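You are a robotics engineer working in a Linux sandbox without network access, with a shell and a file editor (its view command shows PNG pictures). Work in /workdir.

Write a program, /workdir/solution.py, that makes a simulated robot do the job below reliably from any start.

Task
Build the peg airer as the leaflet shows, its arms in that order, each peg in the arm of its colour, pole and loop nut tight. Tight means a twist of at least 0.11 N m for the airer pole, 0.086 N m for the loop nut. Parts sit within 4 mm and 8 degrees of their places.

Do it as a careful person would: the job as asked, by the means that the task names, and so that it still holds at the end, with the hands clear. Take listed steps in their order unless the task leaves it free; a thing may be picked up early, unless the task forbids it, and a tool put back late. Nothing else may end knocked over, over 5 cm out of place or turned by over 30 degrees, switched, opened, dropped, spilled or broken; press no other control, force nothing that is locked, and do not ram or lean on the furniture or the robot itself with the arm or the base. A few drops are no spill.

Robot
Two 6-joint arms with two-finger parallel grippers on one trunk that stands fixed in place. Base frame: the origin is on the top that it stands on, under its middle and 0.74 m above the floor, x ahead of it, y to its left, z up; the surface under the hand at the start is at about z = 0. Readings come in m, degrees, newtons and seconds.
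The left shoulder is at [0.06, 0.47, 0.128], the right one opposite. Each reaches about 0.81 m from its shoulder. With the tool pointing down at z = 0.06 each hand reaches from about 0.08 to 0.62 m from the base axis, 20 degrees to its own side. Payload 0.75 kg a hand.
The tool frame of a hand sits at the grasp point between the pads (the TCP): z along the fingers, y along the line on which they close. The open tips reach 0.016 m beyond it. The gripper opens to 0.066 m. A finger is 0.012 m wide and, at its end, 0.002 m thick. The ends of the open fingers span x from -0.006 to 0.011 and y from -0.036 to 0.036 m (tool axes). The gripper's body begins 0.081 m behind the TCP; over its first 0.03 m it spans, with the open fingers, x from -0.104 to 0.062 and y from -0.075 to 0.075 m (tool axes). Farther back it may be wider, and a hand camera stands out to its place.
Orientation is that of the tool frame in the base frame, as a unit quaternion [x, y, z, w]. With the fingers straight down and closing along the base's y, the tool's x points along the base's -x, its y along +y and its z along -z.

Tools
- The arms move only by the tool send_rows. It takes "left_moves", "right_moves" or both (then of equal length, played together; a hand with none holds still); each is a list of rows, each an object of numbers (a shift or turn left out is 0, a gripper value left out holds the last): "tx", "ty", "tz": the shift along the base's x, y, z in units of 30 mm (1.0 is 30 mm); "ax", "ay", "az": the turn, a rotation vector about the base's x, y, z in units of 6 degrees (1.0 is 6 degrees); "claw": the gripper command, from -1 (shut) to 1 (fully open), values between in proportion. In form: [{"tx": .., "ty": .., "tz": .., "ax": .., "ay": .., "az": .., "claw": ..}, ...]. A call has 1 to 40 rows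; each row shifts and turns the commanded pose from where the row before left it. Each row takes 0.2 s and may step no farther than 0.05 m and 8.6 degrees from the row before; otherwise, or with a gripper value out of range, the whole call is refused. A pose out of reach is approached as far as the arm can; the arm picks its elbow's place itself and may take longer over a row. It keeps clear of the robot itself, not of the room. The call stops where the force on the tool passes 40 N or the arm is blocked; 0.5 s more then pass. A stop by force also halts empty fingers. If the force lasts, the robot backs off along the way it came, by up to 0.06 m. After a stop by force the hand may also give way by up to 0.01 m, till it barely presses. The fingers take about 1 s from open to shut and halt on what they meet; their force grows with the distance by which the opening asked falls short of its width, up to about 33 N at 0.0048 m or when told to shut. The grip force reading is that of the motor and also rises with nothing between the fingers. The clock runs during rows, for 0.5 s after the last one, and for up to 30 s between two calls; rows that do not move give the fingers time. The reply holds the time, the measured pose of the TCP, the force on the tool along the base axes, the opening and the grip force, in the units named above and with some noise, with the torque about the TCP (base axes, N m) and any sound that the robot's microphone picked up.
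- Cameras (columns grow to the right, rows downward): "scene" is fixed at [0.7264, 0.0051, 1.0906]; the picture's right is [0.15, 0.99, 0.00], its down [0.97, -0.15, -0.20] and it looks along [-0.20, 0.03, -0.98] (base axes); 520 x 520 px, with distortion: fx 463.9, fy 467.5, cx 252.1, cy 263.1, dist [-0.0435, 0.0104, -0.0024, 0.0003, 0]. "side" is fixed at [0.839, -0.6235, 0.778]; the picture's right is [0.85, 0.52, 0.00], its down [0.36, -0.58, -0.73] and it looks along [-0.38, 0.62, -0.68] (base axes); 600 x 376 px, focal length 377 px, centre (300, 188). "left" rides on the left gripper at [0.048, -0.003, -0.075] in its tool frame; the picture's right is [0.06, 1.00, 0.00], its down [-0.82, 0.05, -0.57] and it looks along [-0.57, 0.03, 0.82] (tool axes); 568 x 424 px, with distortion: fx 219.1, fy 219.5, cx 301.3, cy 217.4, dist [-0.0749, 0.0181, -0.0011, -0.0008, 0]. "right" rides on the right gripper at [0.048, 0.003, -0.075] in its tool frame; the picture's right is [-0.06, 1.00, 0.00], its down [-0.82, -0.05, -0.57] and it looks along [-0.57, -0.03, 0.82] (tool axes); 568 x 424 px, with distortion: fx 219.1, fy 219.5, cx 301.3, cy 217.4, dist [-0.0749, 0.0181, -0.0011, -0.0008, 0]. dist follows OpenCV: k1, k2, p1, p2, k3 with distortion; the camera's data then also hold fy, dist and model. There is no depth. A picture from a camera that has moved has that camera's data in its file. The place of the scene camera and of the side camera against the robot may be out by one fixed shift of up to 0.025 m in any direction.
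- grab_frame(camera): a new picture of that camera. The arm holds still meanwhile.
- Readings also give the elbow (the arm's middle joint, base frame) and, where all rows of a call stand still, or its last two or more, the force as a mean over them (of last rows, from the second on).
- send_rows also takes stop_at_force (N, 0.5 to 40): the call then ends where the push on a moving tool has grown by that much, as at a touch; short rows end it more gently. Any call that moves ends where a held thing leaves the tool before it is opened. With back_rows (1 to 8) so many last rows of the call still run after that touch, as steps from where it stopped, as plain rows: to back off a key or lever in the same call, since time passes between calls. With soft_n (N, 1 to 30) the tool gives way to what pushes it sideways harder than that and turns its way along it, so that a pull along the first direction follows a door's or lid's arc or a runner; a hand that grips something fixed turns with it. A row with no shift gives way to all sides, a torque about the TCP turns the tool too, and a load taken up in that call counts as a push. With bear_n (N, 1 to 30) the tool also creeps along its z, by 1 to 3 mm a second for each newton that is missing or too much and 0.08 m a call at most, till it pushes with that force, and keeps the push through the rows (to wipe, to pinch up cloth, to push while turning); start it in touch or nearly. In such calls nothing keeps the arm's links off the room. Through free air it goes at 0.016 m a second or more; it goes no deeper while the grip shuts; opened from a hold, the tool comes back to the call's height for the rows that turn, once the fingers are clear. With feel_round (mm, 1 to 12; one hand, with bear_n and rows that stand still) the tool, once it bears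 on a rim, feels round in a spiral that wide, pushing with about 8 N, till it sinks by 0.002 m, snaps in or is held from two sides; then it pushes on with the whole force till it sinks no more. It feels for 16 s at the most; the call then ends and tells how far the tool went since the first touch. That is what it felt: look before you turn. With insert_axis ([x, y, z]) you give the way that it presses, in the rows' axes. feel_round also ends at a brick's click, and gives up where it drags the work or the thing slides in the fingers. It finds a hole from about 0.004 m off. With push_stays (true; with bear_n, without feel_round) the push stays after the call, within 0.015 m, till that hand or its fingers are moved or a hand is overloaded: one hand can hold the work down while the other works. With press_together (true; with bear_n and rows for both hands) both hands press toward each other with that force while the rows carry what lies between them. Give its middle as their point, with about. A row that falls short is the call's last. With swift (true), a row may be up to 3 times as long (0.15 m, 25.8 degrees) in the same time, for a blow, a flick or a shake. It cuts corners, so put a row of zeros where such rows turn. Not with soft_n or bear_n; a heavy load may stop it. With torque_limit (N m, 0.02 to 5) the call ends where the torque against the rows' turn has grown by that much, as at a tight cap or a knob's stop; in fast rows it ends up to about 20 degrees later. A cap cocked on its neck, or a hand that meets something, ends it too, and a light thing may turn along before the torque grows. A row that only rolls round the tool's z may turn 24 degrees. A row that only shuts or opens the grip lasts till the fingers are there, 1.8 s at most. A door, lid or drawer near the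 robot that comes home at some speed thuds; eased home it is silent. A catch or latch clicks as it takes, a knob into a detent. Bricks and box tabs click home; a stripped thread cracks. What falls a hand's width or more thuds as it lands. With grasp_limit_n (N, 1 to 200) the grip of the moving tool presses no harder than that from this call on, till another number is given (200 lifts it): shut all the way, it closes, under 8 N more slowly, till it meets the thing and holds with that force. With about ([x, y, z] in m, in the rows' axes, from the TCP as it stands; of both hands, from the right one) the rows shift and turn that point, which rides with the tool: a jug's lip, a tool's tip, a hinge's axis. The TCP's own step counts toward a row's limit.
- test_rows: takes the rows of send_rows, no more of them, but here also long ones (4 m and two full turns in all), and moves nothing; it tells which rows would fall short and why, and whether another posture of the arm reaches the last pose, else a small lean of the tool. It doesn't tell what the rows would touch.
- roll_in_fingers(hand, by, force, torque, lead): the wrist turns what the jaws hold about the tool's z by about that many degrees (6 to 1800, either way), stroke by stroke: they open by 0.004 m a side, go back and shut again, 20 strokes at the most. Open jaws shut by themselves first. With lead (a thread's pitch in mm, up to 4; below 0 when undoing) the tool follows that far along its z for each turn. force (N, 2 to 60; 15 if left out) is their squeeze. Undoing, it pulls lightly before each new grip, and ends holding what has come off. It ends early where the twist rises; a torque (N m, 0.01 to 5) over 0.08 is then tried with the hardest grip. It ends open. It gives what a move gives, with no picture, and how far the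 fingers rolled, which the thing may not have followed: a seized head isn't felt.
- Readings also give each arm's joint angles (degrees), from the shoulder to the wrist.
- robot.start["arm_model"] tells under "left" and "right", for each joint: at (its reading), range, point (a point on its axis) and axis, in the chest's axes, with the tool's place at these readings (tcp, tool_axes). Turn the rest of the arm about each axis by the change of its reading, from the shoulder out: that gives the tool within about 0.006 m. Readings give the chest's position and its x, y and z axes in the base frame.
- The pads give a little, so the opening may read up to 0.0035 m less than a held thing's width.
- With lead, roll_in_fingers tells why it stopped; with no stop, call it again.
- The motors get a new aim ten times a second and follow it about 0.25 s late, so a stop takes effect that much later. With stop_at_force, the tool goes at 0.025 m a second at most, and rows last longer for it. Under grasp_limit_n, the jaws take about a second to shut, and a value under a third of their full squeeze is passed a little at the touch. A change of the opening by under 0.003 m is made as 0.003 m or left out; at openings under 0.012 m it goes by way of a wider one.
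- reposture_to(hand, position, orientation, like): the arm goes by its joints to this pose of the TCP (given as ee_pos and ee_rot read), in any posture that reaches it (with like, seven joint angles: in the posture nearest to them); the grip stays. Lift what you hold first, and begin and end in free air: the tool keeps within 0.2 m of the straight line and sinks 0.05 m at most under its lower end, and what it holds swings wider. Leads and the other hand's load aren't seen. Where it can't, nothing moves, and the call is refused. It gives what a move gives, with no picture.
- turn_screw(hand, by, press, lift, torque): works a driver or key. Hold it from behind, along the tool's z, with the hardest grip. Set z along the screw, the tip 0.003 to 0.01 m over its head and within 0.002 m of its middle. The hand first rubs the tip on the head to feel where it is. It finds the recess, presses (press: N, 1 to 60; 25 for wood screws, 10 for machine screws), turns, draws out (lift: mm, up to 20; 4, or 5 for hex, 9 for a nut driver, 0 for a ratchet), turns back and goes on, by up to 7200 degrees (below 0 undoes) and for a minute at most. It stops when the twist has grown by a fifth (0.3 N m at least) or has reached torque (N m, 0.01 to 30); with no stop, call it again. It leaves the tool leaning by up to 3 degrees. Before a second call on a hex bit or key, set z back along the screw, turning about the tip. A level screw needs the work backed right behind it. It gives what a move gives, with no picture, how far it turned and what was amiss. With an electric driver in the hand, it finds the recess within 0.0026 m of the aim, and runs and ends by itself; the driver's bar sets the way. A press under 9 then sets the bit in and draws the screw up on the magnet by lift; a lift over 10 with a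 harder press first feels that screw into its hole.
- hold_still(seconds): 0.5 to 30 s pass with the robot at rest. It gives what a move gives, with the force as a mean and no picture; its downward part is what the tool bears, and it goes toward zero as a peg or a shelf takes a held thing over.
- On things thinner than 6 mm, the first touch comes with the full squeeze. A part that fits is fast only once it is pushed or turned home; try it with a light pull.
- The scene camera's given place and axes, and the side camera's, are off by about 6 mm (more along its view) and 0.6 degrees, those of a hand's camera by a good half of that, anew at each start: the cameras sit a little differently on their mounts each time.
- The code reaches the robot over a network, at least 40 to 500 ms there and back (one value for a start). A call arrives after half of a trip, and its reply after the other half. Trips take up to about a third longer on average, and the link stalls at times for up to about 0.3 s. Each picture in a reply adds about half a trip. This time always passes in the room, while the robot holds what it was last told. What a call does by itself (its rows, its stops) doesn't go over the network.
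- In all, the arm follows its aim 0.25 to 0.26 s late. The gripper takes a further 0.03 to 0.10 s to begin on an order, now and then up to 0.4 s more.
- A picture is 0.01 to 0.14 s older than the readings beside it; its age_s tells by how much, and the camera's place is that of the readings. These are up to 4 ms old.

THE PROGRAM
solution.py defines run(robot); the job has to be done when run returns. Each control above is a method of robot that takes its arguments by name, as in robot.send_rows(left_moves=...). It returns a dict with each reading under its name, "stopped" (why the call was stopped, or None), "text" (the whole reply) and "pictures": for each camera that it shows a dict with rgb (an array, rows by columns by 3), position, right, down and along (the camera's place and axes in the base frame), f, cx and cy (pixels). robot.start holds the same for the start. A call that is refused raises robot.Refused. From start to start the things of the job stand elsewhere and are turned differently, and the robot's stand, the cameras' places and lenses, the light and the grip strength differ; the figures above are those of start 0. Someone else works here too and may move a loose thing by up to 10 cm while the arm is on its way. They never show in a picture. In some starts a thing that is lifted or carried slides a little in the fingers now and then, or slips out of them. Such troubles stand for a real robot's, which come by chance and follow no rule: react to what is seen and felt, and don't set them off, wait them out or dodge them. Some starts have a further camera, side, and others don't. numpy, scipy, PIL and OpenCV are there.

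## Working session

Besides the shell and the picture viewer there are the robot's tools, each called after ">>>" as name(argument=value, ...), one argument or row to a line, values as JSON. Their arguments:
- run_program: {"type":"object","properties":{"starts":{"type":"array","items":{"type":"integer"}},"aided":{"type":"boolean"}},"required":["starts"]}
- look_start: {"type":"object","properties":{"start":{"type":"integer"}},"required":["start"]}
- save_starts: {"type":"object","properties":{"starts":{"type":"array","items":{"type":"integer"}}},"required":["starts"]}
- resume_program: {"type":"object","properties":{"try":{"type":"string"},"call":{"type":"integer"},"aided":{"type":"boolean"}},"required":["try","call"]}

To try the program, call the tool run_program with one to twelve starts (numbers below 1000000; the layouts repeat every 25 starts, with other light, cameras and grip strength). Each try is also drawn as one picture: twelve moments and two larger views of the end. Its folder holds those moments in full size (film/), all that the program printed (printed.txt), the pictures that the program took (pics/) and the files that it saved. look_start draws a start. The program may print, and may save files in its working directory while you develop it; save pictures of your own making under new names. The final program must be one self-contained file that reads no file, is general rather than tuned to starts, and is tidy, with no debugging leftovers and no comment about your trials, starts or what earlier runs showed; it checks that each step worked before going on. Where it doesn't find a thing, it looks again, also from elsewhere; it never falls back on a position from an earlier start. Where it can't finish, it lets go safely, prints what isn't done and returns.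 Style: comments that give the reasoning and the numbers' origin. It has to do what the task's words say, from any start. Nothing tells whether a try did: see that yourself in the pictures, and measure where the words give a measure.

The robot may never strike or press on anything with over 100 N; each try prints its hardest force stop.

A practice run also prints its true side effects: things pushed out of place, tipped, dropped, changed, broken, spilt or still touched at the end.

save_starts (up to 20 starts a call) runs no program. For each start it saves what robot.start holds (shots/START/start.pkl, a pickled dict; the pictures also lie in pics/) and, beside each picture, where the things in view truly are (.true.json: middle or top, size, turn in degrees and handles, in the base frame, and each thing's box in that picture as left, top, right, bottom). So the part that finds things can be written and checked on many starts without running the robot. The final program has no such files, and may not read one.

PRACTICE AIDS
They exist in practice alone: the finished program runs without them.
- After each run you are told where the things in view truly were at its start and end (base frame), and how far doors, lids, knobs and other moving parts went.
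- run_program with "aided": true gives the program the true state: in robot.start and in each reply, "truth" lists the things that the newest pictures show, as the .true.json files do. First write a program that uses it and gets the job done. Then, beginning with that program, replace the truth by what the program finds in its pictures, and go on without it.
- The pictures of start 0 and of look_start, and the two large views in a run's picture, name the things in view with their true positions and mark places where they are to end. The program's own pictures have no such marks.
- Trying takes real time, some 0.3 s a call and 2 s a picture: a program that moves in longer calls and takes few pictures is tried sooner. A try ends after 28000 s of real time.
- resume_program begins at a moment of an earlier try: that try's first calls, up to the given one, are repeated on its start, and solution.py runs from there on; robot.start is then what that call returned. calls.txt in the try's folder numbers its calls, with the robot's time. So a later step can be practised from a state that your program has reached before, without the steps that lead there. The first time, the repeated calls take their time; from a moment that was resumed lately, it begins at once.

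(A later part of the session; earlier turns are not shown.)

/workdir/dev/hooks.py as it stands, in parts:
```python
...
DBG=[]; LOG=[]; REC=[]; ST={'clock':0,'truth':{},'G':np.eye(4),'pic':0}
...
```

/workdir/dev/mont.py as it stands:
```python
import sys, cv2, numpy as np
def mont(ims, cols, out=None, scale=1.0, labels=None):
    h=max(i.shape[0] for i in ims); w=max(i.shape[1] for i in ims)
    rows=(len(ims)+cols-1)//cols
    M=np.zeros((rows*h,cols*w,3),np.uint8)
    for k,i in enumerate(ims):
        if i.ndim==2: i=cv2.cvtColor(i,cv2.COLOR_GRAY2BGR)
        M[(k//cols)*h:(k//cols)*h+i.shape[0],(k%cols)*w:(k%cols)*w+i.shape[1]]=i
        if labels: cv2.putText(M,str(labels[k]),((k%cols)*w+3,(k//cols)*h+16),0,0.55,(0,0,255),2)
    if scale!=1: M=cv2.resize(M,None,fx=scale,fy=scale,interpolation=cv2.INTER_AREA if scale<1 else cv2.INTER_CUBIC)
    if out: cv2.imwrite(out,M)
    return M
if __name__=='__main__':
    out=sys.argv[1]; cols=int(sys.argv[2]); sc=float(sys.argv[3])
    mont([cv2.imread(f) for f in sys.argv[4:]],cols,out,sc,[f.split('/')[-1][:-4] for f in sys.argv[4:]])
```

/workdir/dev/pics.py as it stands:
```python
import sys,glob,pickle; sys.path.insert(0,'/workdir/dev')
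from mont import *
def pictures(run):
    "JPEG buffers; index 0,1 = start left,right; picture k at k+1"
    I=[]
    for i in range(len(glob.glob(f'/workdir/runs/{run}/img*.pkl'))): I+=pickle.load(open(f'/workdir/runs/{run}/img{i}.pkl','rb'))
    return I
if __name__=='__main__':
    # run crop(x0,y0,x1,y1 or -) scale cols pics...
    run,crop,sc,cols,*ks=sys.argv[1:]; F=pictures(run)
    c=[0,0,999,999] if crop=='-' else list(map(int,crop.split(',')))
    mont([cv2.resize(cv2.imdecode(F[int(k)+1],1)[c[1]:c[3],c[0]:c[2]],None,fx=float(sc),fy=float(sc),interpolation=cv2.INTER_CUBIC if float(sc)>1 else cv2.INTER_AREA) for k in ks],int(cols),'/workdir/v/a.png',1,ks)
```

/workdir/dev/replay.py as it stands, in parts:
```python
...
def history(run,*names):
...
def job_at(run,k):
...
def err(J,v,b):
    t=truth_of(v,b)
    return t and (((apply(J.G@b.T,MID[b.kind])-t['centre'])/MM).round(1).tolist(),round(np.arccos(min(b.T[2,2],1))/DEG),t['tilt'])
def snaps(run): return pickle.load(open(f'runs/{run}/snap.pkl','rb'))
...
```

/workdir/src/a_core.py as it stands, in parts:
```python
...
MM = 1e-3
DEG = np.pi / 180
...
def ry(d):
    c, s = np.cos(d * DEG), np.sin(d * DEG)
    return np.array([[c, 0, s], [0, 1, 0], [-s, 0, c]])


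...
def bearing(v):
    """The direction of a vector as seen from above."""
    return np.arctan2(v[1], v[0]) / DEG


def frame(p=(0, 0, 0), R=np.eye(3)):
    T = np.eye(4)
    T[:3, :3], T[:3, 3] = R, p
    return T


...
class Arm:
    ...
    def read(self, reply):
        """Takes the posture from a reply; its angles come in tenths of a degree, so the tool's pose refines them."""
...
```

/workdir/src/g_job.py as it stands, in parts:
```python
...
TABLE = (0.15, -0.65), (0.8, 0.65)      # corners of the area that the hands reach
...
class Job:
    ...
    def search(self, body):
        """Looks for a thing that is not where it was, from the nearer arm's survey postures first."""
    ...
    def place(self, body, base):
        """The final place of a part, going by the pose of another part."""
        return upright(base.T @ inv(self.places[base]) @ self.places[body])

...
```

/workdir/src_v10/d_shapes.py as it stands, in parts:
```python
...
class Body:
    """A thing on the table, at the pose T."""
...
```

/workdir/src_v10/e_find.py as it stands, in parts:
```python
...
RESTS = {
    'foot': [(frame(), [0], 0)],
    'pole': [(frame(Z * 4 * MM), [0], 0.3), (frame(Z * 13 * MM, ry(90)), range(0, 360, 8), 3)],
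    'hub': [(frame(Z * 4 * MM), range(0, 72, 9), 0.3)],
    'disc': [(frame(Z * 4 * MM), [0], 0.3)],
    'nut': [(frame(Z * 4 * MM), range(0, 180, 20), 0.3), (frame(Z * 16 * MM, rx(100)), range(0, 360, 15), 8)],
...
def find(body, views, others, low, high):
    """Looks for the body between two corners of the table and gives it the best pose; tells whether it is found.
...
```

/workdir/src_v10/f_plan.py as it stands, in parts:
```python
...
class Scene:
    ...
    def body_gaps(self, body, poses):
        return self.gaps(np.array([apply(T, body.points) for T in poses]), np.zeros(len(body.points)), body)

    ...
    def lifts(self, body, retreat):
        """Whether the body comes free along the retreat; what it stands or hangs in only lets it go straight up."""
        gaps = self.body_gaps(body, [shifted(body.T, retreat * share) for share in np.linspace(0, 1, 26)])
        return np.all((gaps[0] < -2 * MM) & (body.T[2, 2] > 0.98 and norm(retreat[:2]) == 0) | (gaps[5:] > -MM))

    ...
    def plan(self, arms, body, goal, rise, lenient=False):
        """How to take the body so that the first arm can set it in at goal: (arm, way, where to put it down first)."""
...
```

```bash
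cd /workdir && grep -A60 "mount yellow arm" runs/048_start508/log.txt | cut -c1-210 | head -40; grep -h -B4 -A5 "left the fingers" runs/048_start523/log.txt | cut -c1-200; grep -h -B8 -A3 "TROUBLE" runs/048_start543/log.txt runs/048_start503/log.txt runs/048_start32/log.txt| cut -c1-200
```

```text
409 c256 p46 mount yellow arm
409 c256 p46 direct yellow arm 6.79 -34 (0.008, False) 0 False
414 c258 p47 refit yellow arm 0.83  102 [-0.15 -0.01 0.12 0.08 -0.01 -0.12] | err [-0.2, 0.0, 1.4] tilt 0/0
419 c261 p47 settle 1 [-0.5 0.1 -1.6]
420 c262 p47 grip yellow arm 11.1
426 c265 p47 STOP stopped in row 8 (right hand): the held thing left the tool; the commanded pose is now the measured one 
428 c268 p47 TROUBLE the yellow arm left the fingers
428 c268 p47 mount yellow arm
428 c268 p47 SEARCH yellow arm | err [-0.3, 0.2, 0.6] tilt 87/90
461 c278 p51 refit grey arm tray 0.74  321 [ 1.1 0.3 0.1 -0.1 0. 0. ] | err [0.9, 0.3, 0.1] tilt 0/0
461 c278 p51 refit green arm 0.82  241 [-0.05 -0.02 -0.06 0.01 -0.04 -0.04] | err [0.3, 0.7, 0.8] tilt 0/0
461 c278 p51 refit blue arm 0.89  445 [-0.03 0.01 0. 0.08 0.03 -0.06] | err [0.3, -0.0, 0.8] tilt 0/0
461 c278 p51 refit pink arm 0.9  295 [-3.2 -0.4 0.1 0.1 0. -2.3] | err [-0.0, 0.6, 1.5] tilt 0/0
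461 c278 p51 refit grey parts tray 0.53  74 [-0.9 1.1 0.1 -0. -0. -0.7]
461 c278 p51 refit pink peg 0.79  120 [ 0.6 1.2 0. -0. -0. -0. ] | err [-0.0, 1.2, -0.2] tilt 0/0
461 c278 p51 via yellow arm [ 239. -164.4 38. ] 0.88 13.08 32 0.01 0.0 False
492 c281 p52 refit yellow arm 0.91  87 [ 0.73 0.97 -0.02 -0.76 -0.43 0.01] | err [0.4, 1.2, 0.2] tilt 88/90
496 c283 p52 settle 0 [-0.02 -0.44 -0.24]
497 c284 p52 grip yellow arm 13.1
513 c289 p53 refit yellow arm 0.77 [41, 26, 33] 66 [-2. 0.5 1. 0.4 4.4 0.4] | err [1.0, 0.1, 0.2] tilt 29/29
519 c295 p53 seat 5 [-947.8, -950.0, -954.3] [[-0.4, -1.0, -954.3, 0.0]] floor -949.2
524 c299 p53 SEARCH yellow arm | err [0.4, -1.2, 2.6] tilt 80/90
553 c308 p57 refit grey arm tray 0.8  256 [ 0.99 -0.26 0.09 0.03 0.15 0.11]
553 c308 p57 refit green arm 0.82  217 [ 0.09 0.38 0.02 0.01 -0.05 0.06] | err [0.3, 1.1, 0.8] tilt 0/0
553 c308 p57 refit blue arm 0.85  330 [-0.01 0.05 0.04 0.06 0. 0.01] | err [0.3, 0.0, 0.9] tilt 0/0
553 c308 p57 refit pink arm 0.93  242 [ 0.07 0.35 -0.06 0. -0.03 -0.07] | err [0.1, 0.9, 1.5] tilt 0/0
553 c308 p57 refit grey parts tray 0.75  308 [ 2.3 1.2 0.1 0.2 -0.2 0.2] | err [1.2, 3.0, 0.2] tilt 0/0
553 c308 p57 refit red peg 0.68  161 [-0.15 0.53 -0.03 -0.01 -0. 0. ] | err [-0.3, 0.6, 0.4] tilt 0/0
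553 c308 p57 refit yellow peg 0.93  160 [-0.09 0.81 -0.03 -0. 0.03 0. ] | err [-0.1, 0.6, 0.9] tilt 0/0
553 c308 p57 refit green peg 0.84  182 [ 0.04 0.34 -0.03 -0. -0. -0. ] | err [0.2, 0.3, 0.8] tilt 0/0
553 c308 p57 refit pink peg 0.79  247 [0.02 0.53 0.09 0.01 0.01 0. ] | err [0.0, 1.7, -0.2] tilt 0/0
553 c308 p57 via yellow arm [ 344.6 -225.2 68. ] 0.8 13.28 16 0.01 0.0 False
592 c311 p58 refit yellow arm 0.9  102 [ 0.5 -0.5 -0.1 1.1 0.7 -0.1] | err [0.8, -1.8, 1.7] tilt 81/90
596 c313 p58 settle 0 [0.23 0.09 0.59]
596 c314 p58 grip yellow arm 13.6
606 c318 p59 refit yellow arm 0.69 [39, 31, 34] 75 [ 1.8 0.2 2.8 0.1 -2. -0.4] | err [-0.2, 0.4, 0.8] tilt 38/39
613 c325 p59 seat 6 [-927.5, -929.6, -933.9] [[-0.3, -0.2, -935.7, 0.0]] floor -927.28
617 c328 p59 SEARCH yellow arm
626 c329 p59 SOUND thud | err [-2.4, 0.6, -2.9] tilt 81/90
655 c338 p63 refit grey arm tray 0.75  321 [-1.4 0.2 -0.1 -0.1 -0. 0.1] | err [0.5, 0.3, 0.1] tilt 0/0
397 c202 p38 refit white hub 0.94  112 [ 2.3 0.7 0. 0. -0. -0.1] | err [0.3, -0.4, -1.4] tilt 0/0
405 c207 p38 settle 3 [ 0.42 -0.61 0.09]
407 c208 p38 grip white hub 20.9
410 c210 p38 STOP stopped in row 5 (left hand): the held thing left the tool; the commanded pose is now the measured one 
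414 c213 p38 TROUBLE the white hub left the fingers
414 c213 p38 mount white hub
414 c213 p38 SEARCH white hub | err [0.2, -0.4, -1.3] tilt 0/0
461 c225 p42 refit grey parts tray 0.73  421 [ 0.12 0.84 0.23 -0.03 0.1 -0.34] | err [-0.4, -0.9, 0.4] tilt 0/0
461 c225 p42 refit white nut 0.96  199 [ 3.2 1. -0.1 0. -0.1 -0.2] | err [0.0, 0.1, -0.2] tilt 0/0
461 c225 p42 refit slate disc 0.82  114 [ 2.8 0.7 -0.1 -0. 0. 0. ] | err [0.8, -1.2, 0.0] tilt 0/0
--
663 c339 p54 refit yellow arm 0.88  99 [ 0.09 -0.17 -0.03 -0.03 -0. -0.06] | err [-0.0, 0.3, 1.1] tilt 0/0
668 c341 p54 settle 0 [-0. 0.4 1.1]
669 c342 p54 grip yellow arm 11.0
673 c344 p54 STOP stopped in row 6 (right hand): the held thing left the tool; the commanded pose is now the measured one 
676 c347 p54 TROUBLE the yellow arm left the fingers
676 c347 p54 mount yellow arm
676 c347 p54 SEARCH yellow arm | err [0.4, 0.9, 1.2] tilt 89/90
717 c358 p58 refit grey arm tray 0.69  407 [ 1.1 0.2 0.2 -0. -0. -0. ] | err [1.1, 0.4, 0.2] tilt 0/0
717 c358 p58 refit green arm 0.87  325 [-0.01 -0.03 -0.08 0.03 -0.03 -0.03] | err [0.5, 1.1, 0.4] tilt 0/0
717 c358 p58 refit blue arm 0.79  436 [ 0.39 -0.16 -0.01 0.04 0.05 0.9 ] | err [0.5, 0.8, 0.3] tilt 0/0
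95 c52 p24 leaflet 0.89 16 [ -12.4 84.7 154.9 -121.8 -38.1] ('red', 'yellow', 'green', 'blue', 'pink')
95 c52 p24 survey wrong []
95 c52 p24 spot [369. 41. 0.]
95 c52 p24 near yellow peg 189.55 False
95 c52 p24 drag [-71.9 7.4 0. ]
95 c52 p24 plan left 2.53 16 114
129 c54 p25 refit slate foot 0.92  60 [ 0.77 -0.22 -0.62 0.06 0.06 -0.01] | err [0.5, -0.4, -0.6] tilt 0/0
137 c60 p25 settle 4 [ 0.3 0.12 -0.04]
138 c61 p25 TROUBLE the fingers missed the slate foot
142 c64 p25 drag [-72.6 7.6 0. ]
142 c64 p25 plan right 2.66 -32 102
157 c68 p26 refit slate foot 0.0  56 [ 0.01 -0. -0. -0. -0. -0. ] | err [91.5, -27.4, 0.0] tilt 0/0
--
211 c103 p31 settle 3 [-0.24 0.72 -0.7 ]
218 c111 p31 seat 8 [1.5, -3.5, -11.5, -11.8] [[-0.1, -0.3, -11.9, 0.0]] floor -9.5
219 c113 p32 refit pink peg 0.75 [34, 14, 10] 58 [-0.92 -0.12 -0.43 0.22 -0.9 -0.06] | err [0.4, 0.1, 0.1] tilt 2/4
219 c113 p32 height [-1.2 -0.8 2.4] True
224 c116 p32 drag [-51. 67.3 0. ]
224 c116 p32 plan right 2.69 24 294
234 c119 p33 refit slate foot 0.86  54 [ 0.38 0.28 -0.57 -0.05 0.02 -0.01] | err [0.7, 0.0, -0.6] tilt 0/0
242 c125 p33 settle 4 [-0.44 0.07 -0.69]
243 c126 p33 TROUBLE the fingers missed the slate foot
247 c129 p33 drag [-51.4 67.1 0. ]
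247 c129 p33 plan right 2.77 32 270
251 c132 p34 refit slate foot 0.0  50 [ 0. -0. 0. 0. 0. 0.] | err [86.7, 48.0, 0.0] tilt 0/0
--
622 c411 p67 votes 0 35.7 35.7
622 c411 p67 refit airer 0.64 [158, 111] 356 [-0.1 -1. 0. 0. 0. -1.7] | err [-0.0, -1.1, 1.9] tilt 0/2
622 c411 p67 refit red arm 0.78 [45, 33, 33] 73 [-0.2 0.4 -1.9 0.2 1.3 -0.2] | err [0.4, -0.9, -1.6] tilt 1/2
622 c411 p67 refit blue arm 0.81  65 [-0. 0.5 -1.3 0.2 -1.4 -0.1] | err [-0.8, -0.9, -1.1] tilt 1/2
622 c411 p67 refit pink arm 0.91  102 [-0.3 0.5 -2.5 0.4 0.3 0. ] | err [-0.2, -0.7, -1.1] tilt 1/2
622 c411 p67 mount slate disc
622 c411 p67 direct slate disc 6.37 10 (0.008, False) 0 False
636 c414 p68 refit slate disc 0.75  47 [-0.32 0.51 0.22 0. -0.02 -0. ] | err [-0.1, 0.7, 0.3] tilt 0/0
643 c420 p68 TROUBLE the left hand is held up
646 c423 p68 mount slate disc
646 c423 p68 direct slate disc 6.26 10 (0.008, False) 0 False
651 c425 p69 refit slate disc 0.0  47 [ 0.1 -0.01 0. -0. -0. 0. ] | err [12.9, -53.3, 0.3] tilt 0/0
```

```bash
cd /workdir && for f in runs/0[34]*/log.txt; do if ! grep -q INJECT $f; then grep -H -E "left the fingers|slid down|swung" $f | cut -c6-120; fi; done; grep -L INJECT runs/0[34]*/log.txt | wc -l; python3 - <<'E'
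exec(open('/workdir/dev/replay.py').read())
history('048_start418','pole')
history('048_start508','yellow airer')
E
grep -A60 "SOUND thud" runs/048_start508/log.txt | grep -v refit | cut -c1-200; python3 dev/pics.py 048_start418 - 0.8 3 30 31 32 33 34 35
```

```text
030_start0/log.txt:488 c301 p40 TROUBLE the white hub left the fingers
031_start107/log.txt:178 c67 p25 TROUBLE the slate foot left the fingers
031_start107/log.txt:240 c101 p31 TROUBLE the slate foot left the fingers
031_start107/log.txt:294 c127 p37 TROUBLE the slate foot left the fingers
031_start110/log.txt:178 c73 p25 TROUBLE the slate foot left the fingers
032_start131/log.txt:310 c139 p35 TROUBLE the slate foot left the fingers
033_start145/log.txt:197 c92 p29 TROUBLE the slate foot left the fingers
035_start145/log.txt:200 c96 p29 TROUBLE the slate foot left the fingers
037_start134/log.txt:190 c80 p28 TROUBLE the red peg has swung in the fingers
037_start138/log.txt:166 c83 p28 TROUBLE the pink peg has swung in the fingers
037_start169/log.txt:732 c479 p72 TROUBLE the pink arm has swung in the fingers
038_start127/log.txt:1200 c711 p97 TROUBLE the red peg has swung in the fingers
038_start127/log.txt:1227 c723 p98 TROUBLE the red peg left the fingers
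038_start138/log.txt:685 c428 p69 TROUBLE the pink arm left the fingers
038_start146/log.txt:179 c76 p28 TROUBLE the yellow peg has swung in the fingers
038_start146/log.txt:193 c80 p29 TROUBLE the yellow peg has swung in the fingers
038_start146/log.txt:277 c121 p34 TROUBLE the green peg has swung in the fingers
038_start146/log.txt:292 c125 p35 TROUBLE the green peg has swung in the fingers
038_start146/log.txt:319 c142 p38 TROUBLE the green peg has swung in the fingers
038_start146/log.txt:334 c146 p39 TROUBLE the green peg has swung in the fingers
039_start146/log.txt:334 c145 p39 TROUBLE the slate foot left the fingers
039_start146/log.txt:387 c168 p44 TROUBLE the slate foot left the fingers
040_start164/log.txt:186 c84 p28 TROUBLE the white pole has swung in the fingers
041_start140/log.txt:192 c92 p29 TROUBLE the slate foot left the fingers
041_start147/log.txt:629 c320 p53 TROUBLE the yellow arm left the fingers
043_start303/log.txt:826 c444 p71 TROUBLE the pink arm left the fingers
043_start319/log.txt:771 c423 p67 TROUBLE the green arm left the fingers
043_start320/log.txt:1304 c715 p88 TROUBLE the red peg has swung in the fingers
043_start321/log.txt:274 c122 p33 TROUBLE the slate foot left the fingers
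044_start405/log.txt:677 c421 p68 TROUBLE the green arm left the fingers
048_start418/log.txt:207 c100 p29 TROUBLE the white pole left the fingers
048_start418/log.txt:720 c251 p92 TROUBLE the green peg slid down to a thinner part
048_start508/log.txt:428 c268 p47 TROUBLE the yellow arm left the fingers
048_start523/log.txt:414 c213 p38 TROUBLE the white hub left the fingers
048_start523/log.txt:676 c347 p54 TROUBLE the yellow arm left the fingers
84
p None 1 c 6 airer pole [0.5, 0.378, 0.08] 94.0 0
p 29 30 c 103 airer pole [0.447, 0.382, 0.067] 105.0 44
p 91 92 c 247 airer pole [0.446, 0.376, 0.068] 107.0 44
p 92 93 c 268 airer pole [0.433, 0.371, 0.068] 105.0 44
p 109 110 c 342 airer pole [0.763, 0.789, -0.729] 23.0 90
p None 1 c 6 yellow airer arm [0.444, -0.28, 0.022] 83.0 0
p 47 48 c 271 yellow airer arm [0.469, -0.259, 0.03] 78.0 90
p 52 53 c 289 yellow airer arm [0.281, -0.22, 0.061] -56.0 29
p 53 54 c 301 yellow airer arm [0.308, -0.266, 0.011] -45.0 90
p 58 59 c 318 yellow airer arm [0.284, -0.218, 0.077] -177.0 39
p 59 60 c 331 yellow airer arm [0.367, -0.178, 0.011] -120.0 90
p 64 65 c 353 yellow airer arm [0.289, -0.391, 0.06] -29.0 29
p 65 66 c 366 yellow airer arm [0.278, -0.4, 0.011] -49.0 90
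626 c329 p59 SOUND thud | err [-2.4, 0.6, -2.9] tilt 81/90
655 c338 p63 via yellow arm [ 224.4 -359. 38. ] 0.88 16.77 -24 0.01 0.0 True
692 c348 p64 settle 6 [1.1 0.4 2.6]
692 c349 p64 grip yellow arm 13.8
712 c361 p65 seat 7 [-948.3, -953.5, -958.3, -957.3] [[-0.4, -0.8, -957.3, 0.0]] floor -948.97
716 c364 p65 SEARCH yellow arm | err [0.2, -0.5, 0.8] tilt 91/90
741 c372 p69 TROUBLE the yellow arm cannot be picked up
741 c372 p69 mount yellow arm
741 c372 p69 SEARCH yellow arm | err [0.0, -0.3, 0.7] tilt 92/90
796 c380 p73 TROUBLE the yellow arm cannot be picked up
796 c380 p73 mount yellow arm
796 c380 p73 SEARCH yellow arm | err [0.0, -0.5, 0.9] tilt 91/90
848 c388 p77 TROUBLE the yellow arm cannot be picked up
848 c388 p77 mount yellow arm
848 c388 p77 SEARCH yellow arm | err [0.0, -0.4, 0.6] tilt 91/90
899 c396 p81 TROUBLE the yellow arm cannot be picked up
899 c396 p81 mount yellow arm
899 c396 p81 SEARCH yellow arm | err [0.1, -0.5, 0.8] tilt 90/90
951 c404 p85 TROUBLE the yellow arm cannot be picked up
```

View /workdir/v/a.png

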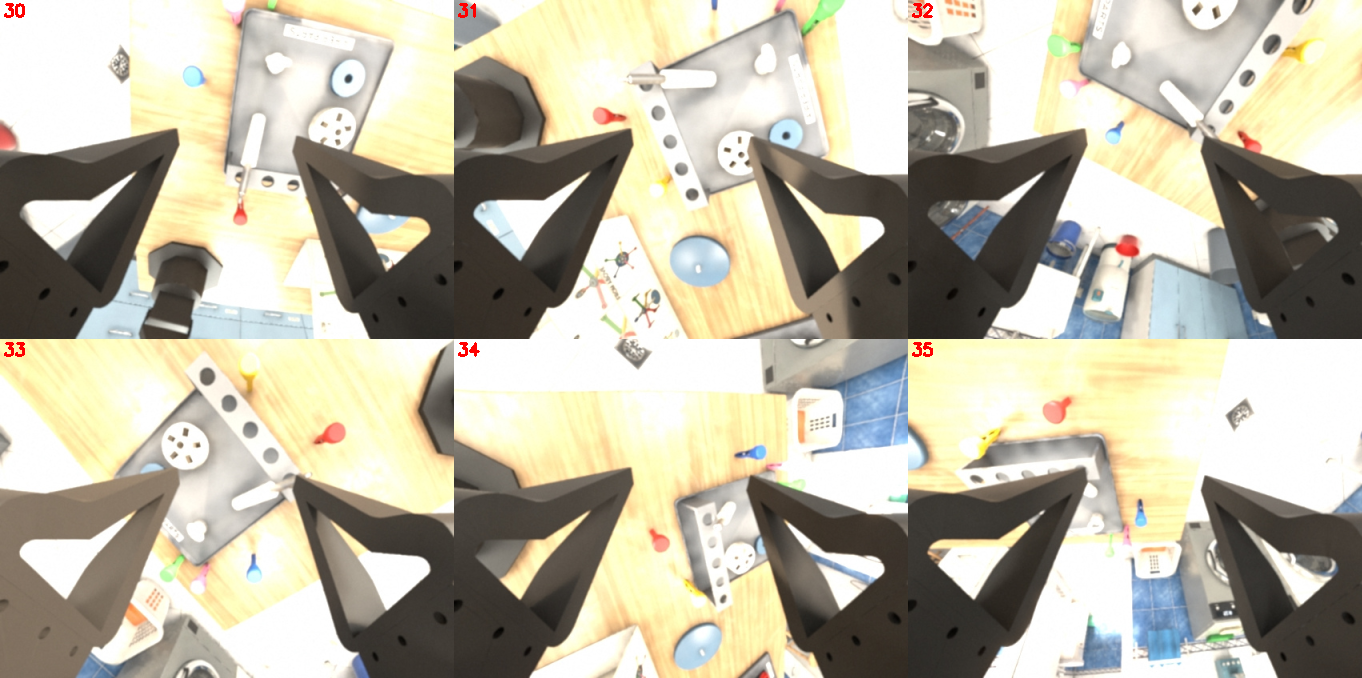

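```bash
cd /workdir && cat > /tmp/t33.py <<'E'
exec(open('/workdir/dev/replay.py').read())
import re
for f in sorted(glob.glob('runs/04*/log.txt')):
    run=f[5:-8]; L=open(f).read().split('\n'); S=None
    for i,l in enumerate(L):
        m=re.search(r'p(\d+) +via (\w+ arm) \[(.*?)\] (.*)',l)
        if not m: continue
        seat=next((x for x in L[i+1:i+9] if ' seat ' in x),None)
        if not seat or any('via' in x or 'direct' in x for x in L[i+1:L.index(seat,i)]): continue
        S=S or snaps(run); p=int(seat.split()[2][1:])
        def pose(k):
            if k>=len(S): return None
            T=next(T for kd,c,T in S[k]['things'] if f'{c} {kd}'==m[2]); return round(np.arctan2(T[2,1],T[2,2])/DEG),round(bearing(T[:3,0])),(T[:3,3]/MM).round().tolist()
        print(run,p,m[2],m[3],m[4],'| before',pose(int(m[1])),'after',pose(p+4),seat.split('seat')[1][:60])
E
python3 /tmp/t33.py; python3 dev/pics.py 048_start508 - 0.8 3 52 53 54 59 65 66
```

```text
040_start157 45 red arm  252.4 -336.7 38.  0.88 16.37 -16 0.01 0.0 False | before (88, -3, [551.0, -315.0, 8.0]) after (-1, -84, [302.0, -315.0, 1.0])  6 [-949.2, -953.7, -957.1] [-0.9, -1.1, -956.7, 0.0] floor 
040_start157 62 yellow arm  246.7 -356.8 68.  0.8 15.23 8 0.01 0.0 False | before (-87, 68, [445.0, -373.0, 29.0]) after (2, 69, [307.0, -390.0, -0.0])  5 [-927.9, -930.7, -933.0] [-0.9, -0.2, -933.0, 0.0] floor 
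040_start157 79 green arm  264.4 -241. 38.  0.88 12.58 -24 0.01 0.0 False | before (-97, 104, [551.0, -347.0, 15.0]) after (0, 39, [264.0, -282.0, -3.0])  6 [-947.9, -950.8, -954.6] [-1.3, -0.0, -956.4, 0.0] floor 
041_start148 69 blue arm  264.4 -281. 38.  0.88 7.0 24 0.01 0.0 False | before (-86, 93, [488.0, -393.0, 25.0]) after (-89, 46, [269.0, -316.0, 6.0])  4 [-948.7, -951.4] [-0.5, 0.2, -952.6, 0.0] floor -949.63
041_start148 75 blue arm  226.7 -336.8 68.  0.8 8.38 8 0.01 0.0 False | before (-89, 46, [269.0, -316.0, 6.0]) after (-168, 65, [289.0, -375.0, 45.0])  5 [-927.2, -929.2, -932.5] [-1.7, 0.3, -932.5, 0.0] floor -
041_start148 81 blue arm  362.9 -159.2 80.  -0.23 7.48 24 0.01 0.0 False | before (-168, 65, [289.0, -375.0, 45.0]) after (-3, -136, [376.0, -126.0, -1.0])  5 [-935.6, -938.2, -942.2] [-1.2, -0.1, -942.2, 0.0] floor 
042_start203 74 green arm  340. -110.7 1.  0.99 7.14 -26 0.01 0 False | before (0, 76, [522.0, -422.0, 6.0]) after (0, -89, [340.0, -111.0, 2.0])  3 [-974.5, -975.2] [[-0.3, -0.1, -975.2, 0.0]] floor -975.8
043_start309 46 red arm  320. -270.7 1.  0.99 7.47 -10 0.01 0 False | before (0, 89, [600.0, -356.0, 7.0]) after (0, -95, [421.0, 66.0, 118.0])  4 [-973.7, -975.3] [[-0.2, 0.2, -975.4, 0.0]] floor -976.34
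043_start319 47 red arm  360. -334.6 1.  0.99 9.72 -38 0.01 0 False | before (0, 90, [583.0, -286.0, 6.0]) after (-1, -102, [442.0, 91.0, 117.0])  3 [-976.4, -976.4] [[-0.5, 0.2, -976.4, 0.0]] floor -977.7
043_start319 73 green arm  327.6 -363.3 38.  0.88 14.09 -2 0.01 0 False | before (23, 31, [229.0, -266.0, 1.0]) after (1, 118, [325.0, -357.0, -0.0])  6 [-944.8, -948.8, -953.3] [[-1.6, -1.4, -955.8, 0.0]] floo
044_start414 59 green arm  252.4 -303.3 38.  0.88 7.82 -32 0.01 0.0 False | before (-92, 95, [652.0, -347.0, 18.0]) after (3, 71, [272.0, -327.0, -1.0])  4 [-948.5, -951.5] [[-1.1, 0.5, -952.6, 0.0]] floor -949.12
048_start508 53 yellow arm  239. -164.4 38.  0.88 13.08 32 0.01 0.0 False | before (-87, 77, [467.0, -331.0, 28.0]) after (80, -46, [271.0, -209.0, 7.0])  5 [-947.8, -950.0, -954.3] [[-0.4, -1.0, -954.3, 0.0]] floo
048_start508 59 yellow arm  344.6 -225.2 68.  0.8 13.28 16 0.01 0.0 False | before (80, -46, [271.0, -209.0, 7.0]) after (81, -122, [412.0, -130.0, 2.0])  6 [-927.5, -929.6, -933.9] [[-0.3, -0.2, -935.7, 0.0]] floo
048_start508 65 yellow arm  224.4 -359. 38.  0.88 16.77 -24 0.01 0.0 True | before (81, -122, [412.0, -130.0, 2.0]) after (91, -49, [243.0, -340.0, 8.0])  7 [-948.3, -953.5, -958.3, -957.3] [[-0.4, -0.8, -957.3, 0.
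048_start523 60 yellow arm  266.7 -296.8 68.  0.8 13.57 0 0.01 0.0 False | before (-89, 89, [461.0, -357.0, 30.0]) after (6, 54, [293.0, -329.0, -2.0])  6 [-926.3, -929.4, -933.2] [[-1.1, 0.2, -934.6, 0.0]] floor
048_start9 47 red arm  320. -270.7 1.  0.99 6.96 -6 0.01 0 False | before (0, 89, [600.0, -355.0, 7.0]) after (-1, -100, [419.0, 63.0, 120.0])  3 [-975.6, -975.8] [[-0.6, 0.6, -975.8, 0.0]] floor -976.49
```

View /workdir/v/a.png

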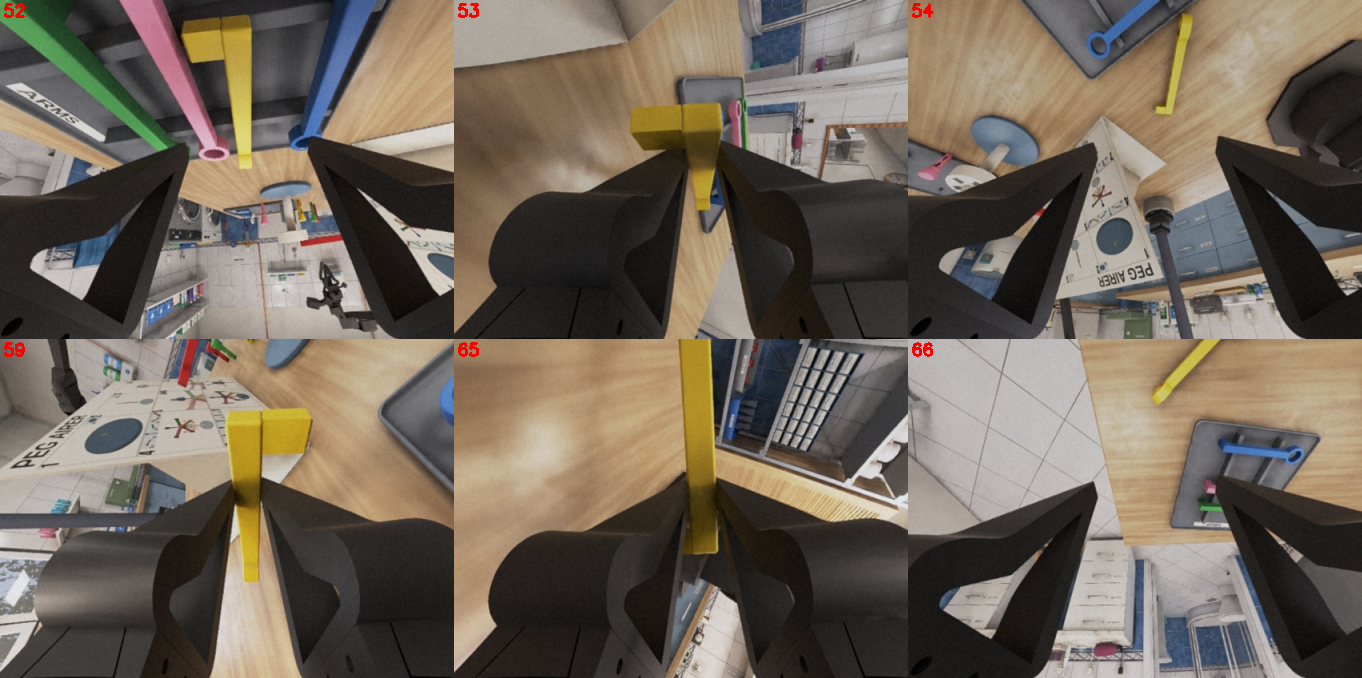

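```bash
cd /workdir && cat > /tmp/t34.py <<'E'
exec(open('/workdir/dev/replay.py').read())
RESTS['pole'].append((frame(Z*12*MM,ry(50)),range(0,360,10),8))
J,v=job_at('048_start418',30); V=J.V; b=J.pole
for ks in (range(30,34),range(30,38),range(30,42),range(78,90),range(96,108),range(42,54)):
    DBG.clear(); t=time.time(); ok=find(b,[V[k] for k in ks],J.scene.things,*TABLE); print(ks,ok,err(J,V[ks[0]] if ks[0]!=42 else V[30],b),DBG,round(time.time()-t))
find(b,V[30:34],J.scene.things,*TABLE)
print(J.scene.body_gaps(b,[b.T])/MM,[str(t) for t in J.scene.things if t is not b])
J.scene.canopy=Body('canopy',None,frame(J.foot.T[:3,3]))
note=print
print(J.scene.lifts(b,.095*Z)); print(J.scene.plan(J.arms,b,J.place(b,J.foot),.024))
E
python3 /tmp/t34.py 2>&1 | cut -c1-300; cat dev/dry.py dev/drydrop.py
```

```text
range(30, 34) True ([0.4, -0.1, 1.9], 44, 44) [(0.47, 0.18), (0.44, 0.21), (0.44, 0.17), (0.5, 0.55), (0.49, 0.49), (0.49, 0.46), (0.56, 0.96), (0.48, 0.42), (0.44, 0.25)] 7
range(30, 38) True ([-0.1, 0.1, 0.5], 44, 44) [(0.42, 0.14), (0.41, 0.2), (0.4, 0.17), (0.49, 0.59), (0.47, 0.61), (0.47, 0.53), (0.55, 0.99), (0.43, 0.37), (0.41, 0.44)] 10
range(30, 42) True ([-0.1, 0.1, 0.5], 44, 44) [(0.41, 0.16), (0.41, 0.14), (0.39, 0.18), (0.49, 0.55), (0.49, 0.5), (0.47, 0.56), (0.55, 0.99), (0.43, 0.3), (0.43, 0.37)] 10
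range(78, 90) True ([0.1, 0.1, 0.7], 44, 44) [(0.41, 0.17), (0.4, 0.15), (0.39, 0.18), (0.48, 0.57), (0.47, 0.56), (0.45, 0.55), (0.56, 0.97), (0.43, 0.51), (0.43, 0.29)] 10
range(96, 108) True ([-0.1, -0.8, 0.2], 43, 44) [(0.41, 0.33), (0.39, 0.23), (0.39, 0.16), (0.48, 0.52), (0.48, 0.57), (0.47, 0.52), (0.55, 0.98), (0.42, 0.38), (0.42, 0.44)] 11
range(42, 54) False ([-14.1, -11.8, 1.2], 43, 44) [(0.4, 0.23), (0.36, 0.28), (0.36, 0.24), (0.54, 0.48), (0.52, 0.55), (0.49, 0.66), (0.47, 0.4), (0.44, 0.49), (0.43, 0.28)] 9
[[ 6.3741 40.     40.     40.     40.     40.     40.     40.     40.     -0.7223 40.     40.     40.     40.     40.     40.     40.     40.    ]] ['paper leaflet', 'slate foot', 'grey arm tray', 'red arm', 'yellow arm', 'green arm', 'blue arm', 'pink arm', 'grey parts tray', 'white hub', 'white nu
True
  direct white pole 4.815381118123464 -10 (0.008, False) 0 False
(<__main__.Arm object at 0x7f5c22f25010>, Way(cost=np.float64(3.724459088397542), turn=np.int64(15), lean=np.int64(11), spare=0.008, slanted=False, grip=Grip(pose=array([[1.   , 0.   , 0.   , 0.   ],
       [0.   , 1.   , 0.   , 0.   ],
       [0.   , 0.   , 1.   , 0.079],
       [0.   , 0.   , 0.   , 1.   ]]), width=0.022, turns=range(0, 360, 12), leans=range(-120, 121, 10), rise=0.095, drawback=0, short=0)), None)
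exec(open('/workdir/dev/off.py').read())
import traceback
spy=peek=lambda *a:None
def steer(self,aims,rest=0,most=0): self.aim=aims[-1]; self.q=self.aim.copy(); self.reply['left_moment']=[0,0,.3*(J.turned[J.nut]>2200 if J.nut in J.built else J.turned[J.pole]>1100)]
PLAY=PLAY*0
Arm.steer=steer
def jaws(self,w):
    self.width=min(w,OPEN)
    if w==0:
        d,w=min((norm((t.T@g.pose)[:3,3]-apply(self.tool(),PAD)),g.width) for t in J.scene.things for g in GRIPS.get(t.kind,()))
        if d<.01: self.width=w
    return self.width
Arm.jaws=jaws
def seat(self,point,place,rim,floor,*a,**k):
    self.line(shifted(self.tool(),np.r_[place[:2],floor]-apply(self.tool(),point))); return True
Arm.seat=seat
fit=lambda *a,**k:(1,50)
Job.in_sight=lambda s,b,v:True
ST['n']=0; Job.see_airer=lambda s,v:s.stand_airer(s.foot.T)
class V_: pass
def look(self,arm):
    if not arm.load: arm.jaws(OPEN)
    v=V_(); v.q=arm.q; return v
Job.check_peg=lambda s,p,v:(s.loose.discard(p),s.stand_airer(s.foot.T)); Job.look=look; Job.inspect=lambda s,a:s.stand_airer(s.foot.T); Job.search=lambda s,b:0
def job(run):
    global J,note
    out=[]; note=lambda *a:out.append(' '.join(str(np.round(x,2)) if isinstance(x,(np.ndarray,float)) else str(x) for x in a)) if a[0].strip() not in ('settle','refit','grip','stroke','mount','drag','height','proud','bear') else 0
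    class R: start=pickle.load(open(f'runs/{run}/log.pkl','rb'))[0]
    J=Job(R); t0=time.time()
    for a,c in zip(J.arms,pickle.load(open(f'cache/{run}.pkl','rb'))[0]): a.cal=c; a.sag=np.zeros(6); a.q=a.aim=PARK.copy()
    def survey():
        W=pickle.load(open(f'cache/{run}.world','rb')); J.leaflet=Body(*W[0]); J.places.update({p:frame(R=rz(72*k))@frame([o,0,h]) for P,o,h in ((J.bars,POCKET,.116),(J.pegs,POCKET+RING,.0835)) for k,p in enumerate(P)})
        J.scene.things=[J.leaflet,J.foot,J.disc,J.hub,J.pole,J.nut,*J.trays,*J.bars,*J.pegs]
        for b in J.scene.things: b.T=[w[2] for w in W if w[:2]==(b.kind,b.colour)][0]
    J.survey=survey
    try: J.build(); J.finish(); res='OK'
    except Exception as e: res='FAIL '+(str(e) if isinstance(e,Trouble) else traceback.format_exc()[-260:])
    open(f'cache/{run}.dry','w').write('\n'.join(out))
    short=[o for o in dict.fromkeys(out) if o.startswith(('TROUBLE','press'))]
    return f'{run[9:]} t{time.time()-t0:.0f} {res} via {sum("via" in o for o in out)} {short}'
if 'drop' in sys.argv[0]: job=None
runs=[r for r in survey_runs() if len(sys.argv)<2 or r[9:] in sys.argv[1:]]
if job: print('\n'.join(pmap(job,runs)))
exec(open('/workdir/dev/dry.py').read())
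def case(a):
    global J,note
    kind,rest,seed=a; rng=np.random.default_rng(seed); run=survey_runs()[rng.integers(26)]
    out=[]; note=lambda *a:out.append(' '.join(str(np.round(x,2 if np.size(x)==1 else 0)) if isinstance(x,(np.ndarray,float)) else str(x).strip() for x in a)) if a[0].strip() in ('direct','via','TROUBLE') else 0
    class R: start=pickle.load(open(f'runs/{run}/log.pkl','rb'))[0]
    J=Job(R); t0=time.time(); S=J.scene
    for a,c in zip(J.arms,pickle.load(open(f'cache/{run}.pkl','rb'))[0]): a.cal=c; a.sag=np.zeros(6); a.q=a.aim=PARK.copy()
    W=pickle.load(open(f'cache/{run}.world','rb')); J.leaflet=Body(*W[0]); J.places.update({p:frame(R=rz(72*k))@frame([o,0,h]) for P,o,h in ((J.bars,POCKET,.116),(J.pegs,POCKET+RING,.0835)) for k,p in enumerate(P)})
    S.things=[J.leaflet,J.foot,J.disc,J.hub,J.pole,J.nut,*J.trays,*J.bars,*J.pegs]
    for b in S.things: b.T=[w[2] for w in W if w[:2]==(b.kind,b.colour)][0]
    S.table=Delaunay(np.concatenate([apply(t.T,t.points) for t in S.things]+[[a.shoulder for a in J.arms]])[:,:2])
    S.canopy=Body('canopy',None,frame(S.work_spot(J.arms,J.leaflet,J.trays))); spot=S.canopy.T[:3,3]; J.foot.T=frame(spot)
    order=[J.pole,J.hub,*J.bars,J.disc,J.nut,*J.pegs]; b={'arm':J.bars[rng.integers(5)],'peg':J.pegs[rng.integers(5)]}.get(kind) or getattr(J,kind)
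    for p in J.pegs:
        if norm((p.T[:3,3]-spot)[:2])<.17: p.T=frame([.3,.55,0])
    d=J.handy_pocket(); J.built+=order[:order.index(b)]; J.stand_airer(frame(spot,rz(d-72*(J.bars.index(b) if kind=='arm' else 4))))
    pose=RESTS[kind][rest][0]; src=b.T[:3,3]*[1,1,0]; c=apply(pose,b.points).mean(0)*[1,1,0]
    while True:
        P=src+(spot-src)*rng.uniform(0,.4)+np.r_[rng.normal(0,.04,2),0]; T=frame(P,rz(rng.uniform(0,360)))@frame(-c)@pose; T=shifted(T,-Z*apply(T,b.points)[:,2].min())
        for h in (0,.004,.024 if kind=='arm' else 0):
            g=S.body_gaps(b,[shifted(T,Z*h)]).min()
            if g>-.5*MM: break
        if -.5*MM<g<3*MM: b.T=shifted(T,Z*h); break
    start=b.T; arm=J.right if kind=='arm' else J.left; base={'pole':J.foot,'hub':J.pole,'arm':J.hub,'disc':J.hub,'nut':J.disc}.get(kind) or J.bars[J.pegs.index(b)]
    if os.environ.get('WHY'):
        for g in GRIPS[kind]:
            w=S.picks(arm,b,g); print(seed,'picks',sorted({(g.turns[x.turn],g.leans[x.lean]) for x in w}),S.lifts(b,.05*Z))
        print('yaw',bearing(b.T[:3,0]),'places',[[p[0][:2,3].round(2).tolist() for p in S.free_places(b,[arm],r)] for r in STOPS[kind][1:2]])
        globals()['note']=print
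    try: J.mount(arm,b,base); res='OK'
    except Exception as e: res='FAIL '+(str(e) if isinstance(e,Trouble) else traceback.format_exc()[-260:])
    return f"{seed} {run[9:]} {b} r{rest} at {(P[:2]/MM).round()} h{h} d{norm((P-arm.shoulder)[:2]):.2f} t{time.time()-t0:.0f} {res} {[o.replace(str(b),'') for o in out]}"
if __name__=='__main__':
    kind,rests,n=sys.argv[1:4]; s0=int(sys.argv[4]) if len(sys.argv)>4 else 0
    print('\n'.join(pmap(case,[(kind,int(rests[i%len(rests)]),i) for i in range(s0,s0+int(n))])))
```

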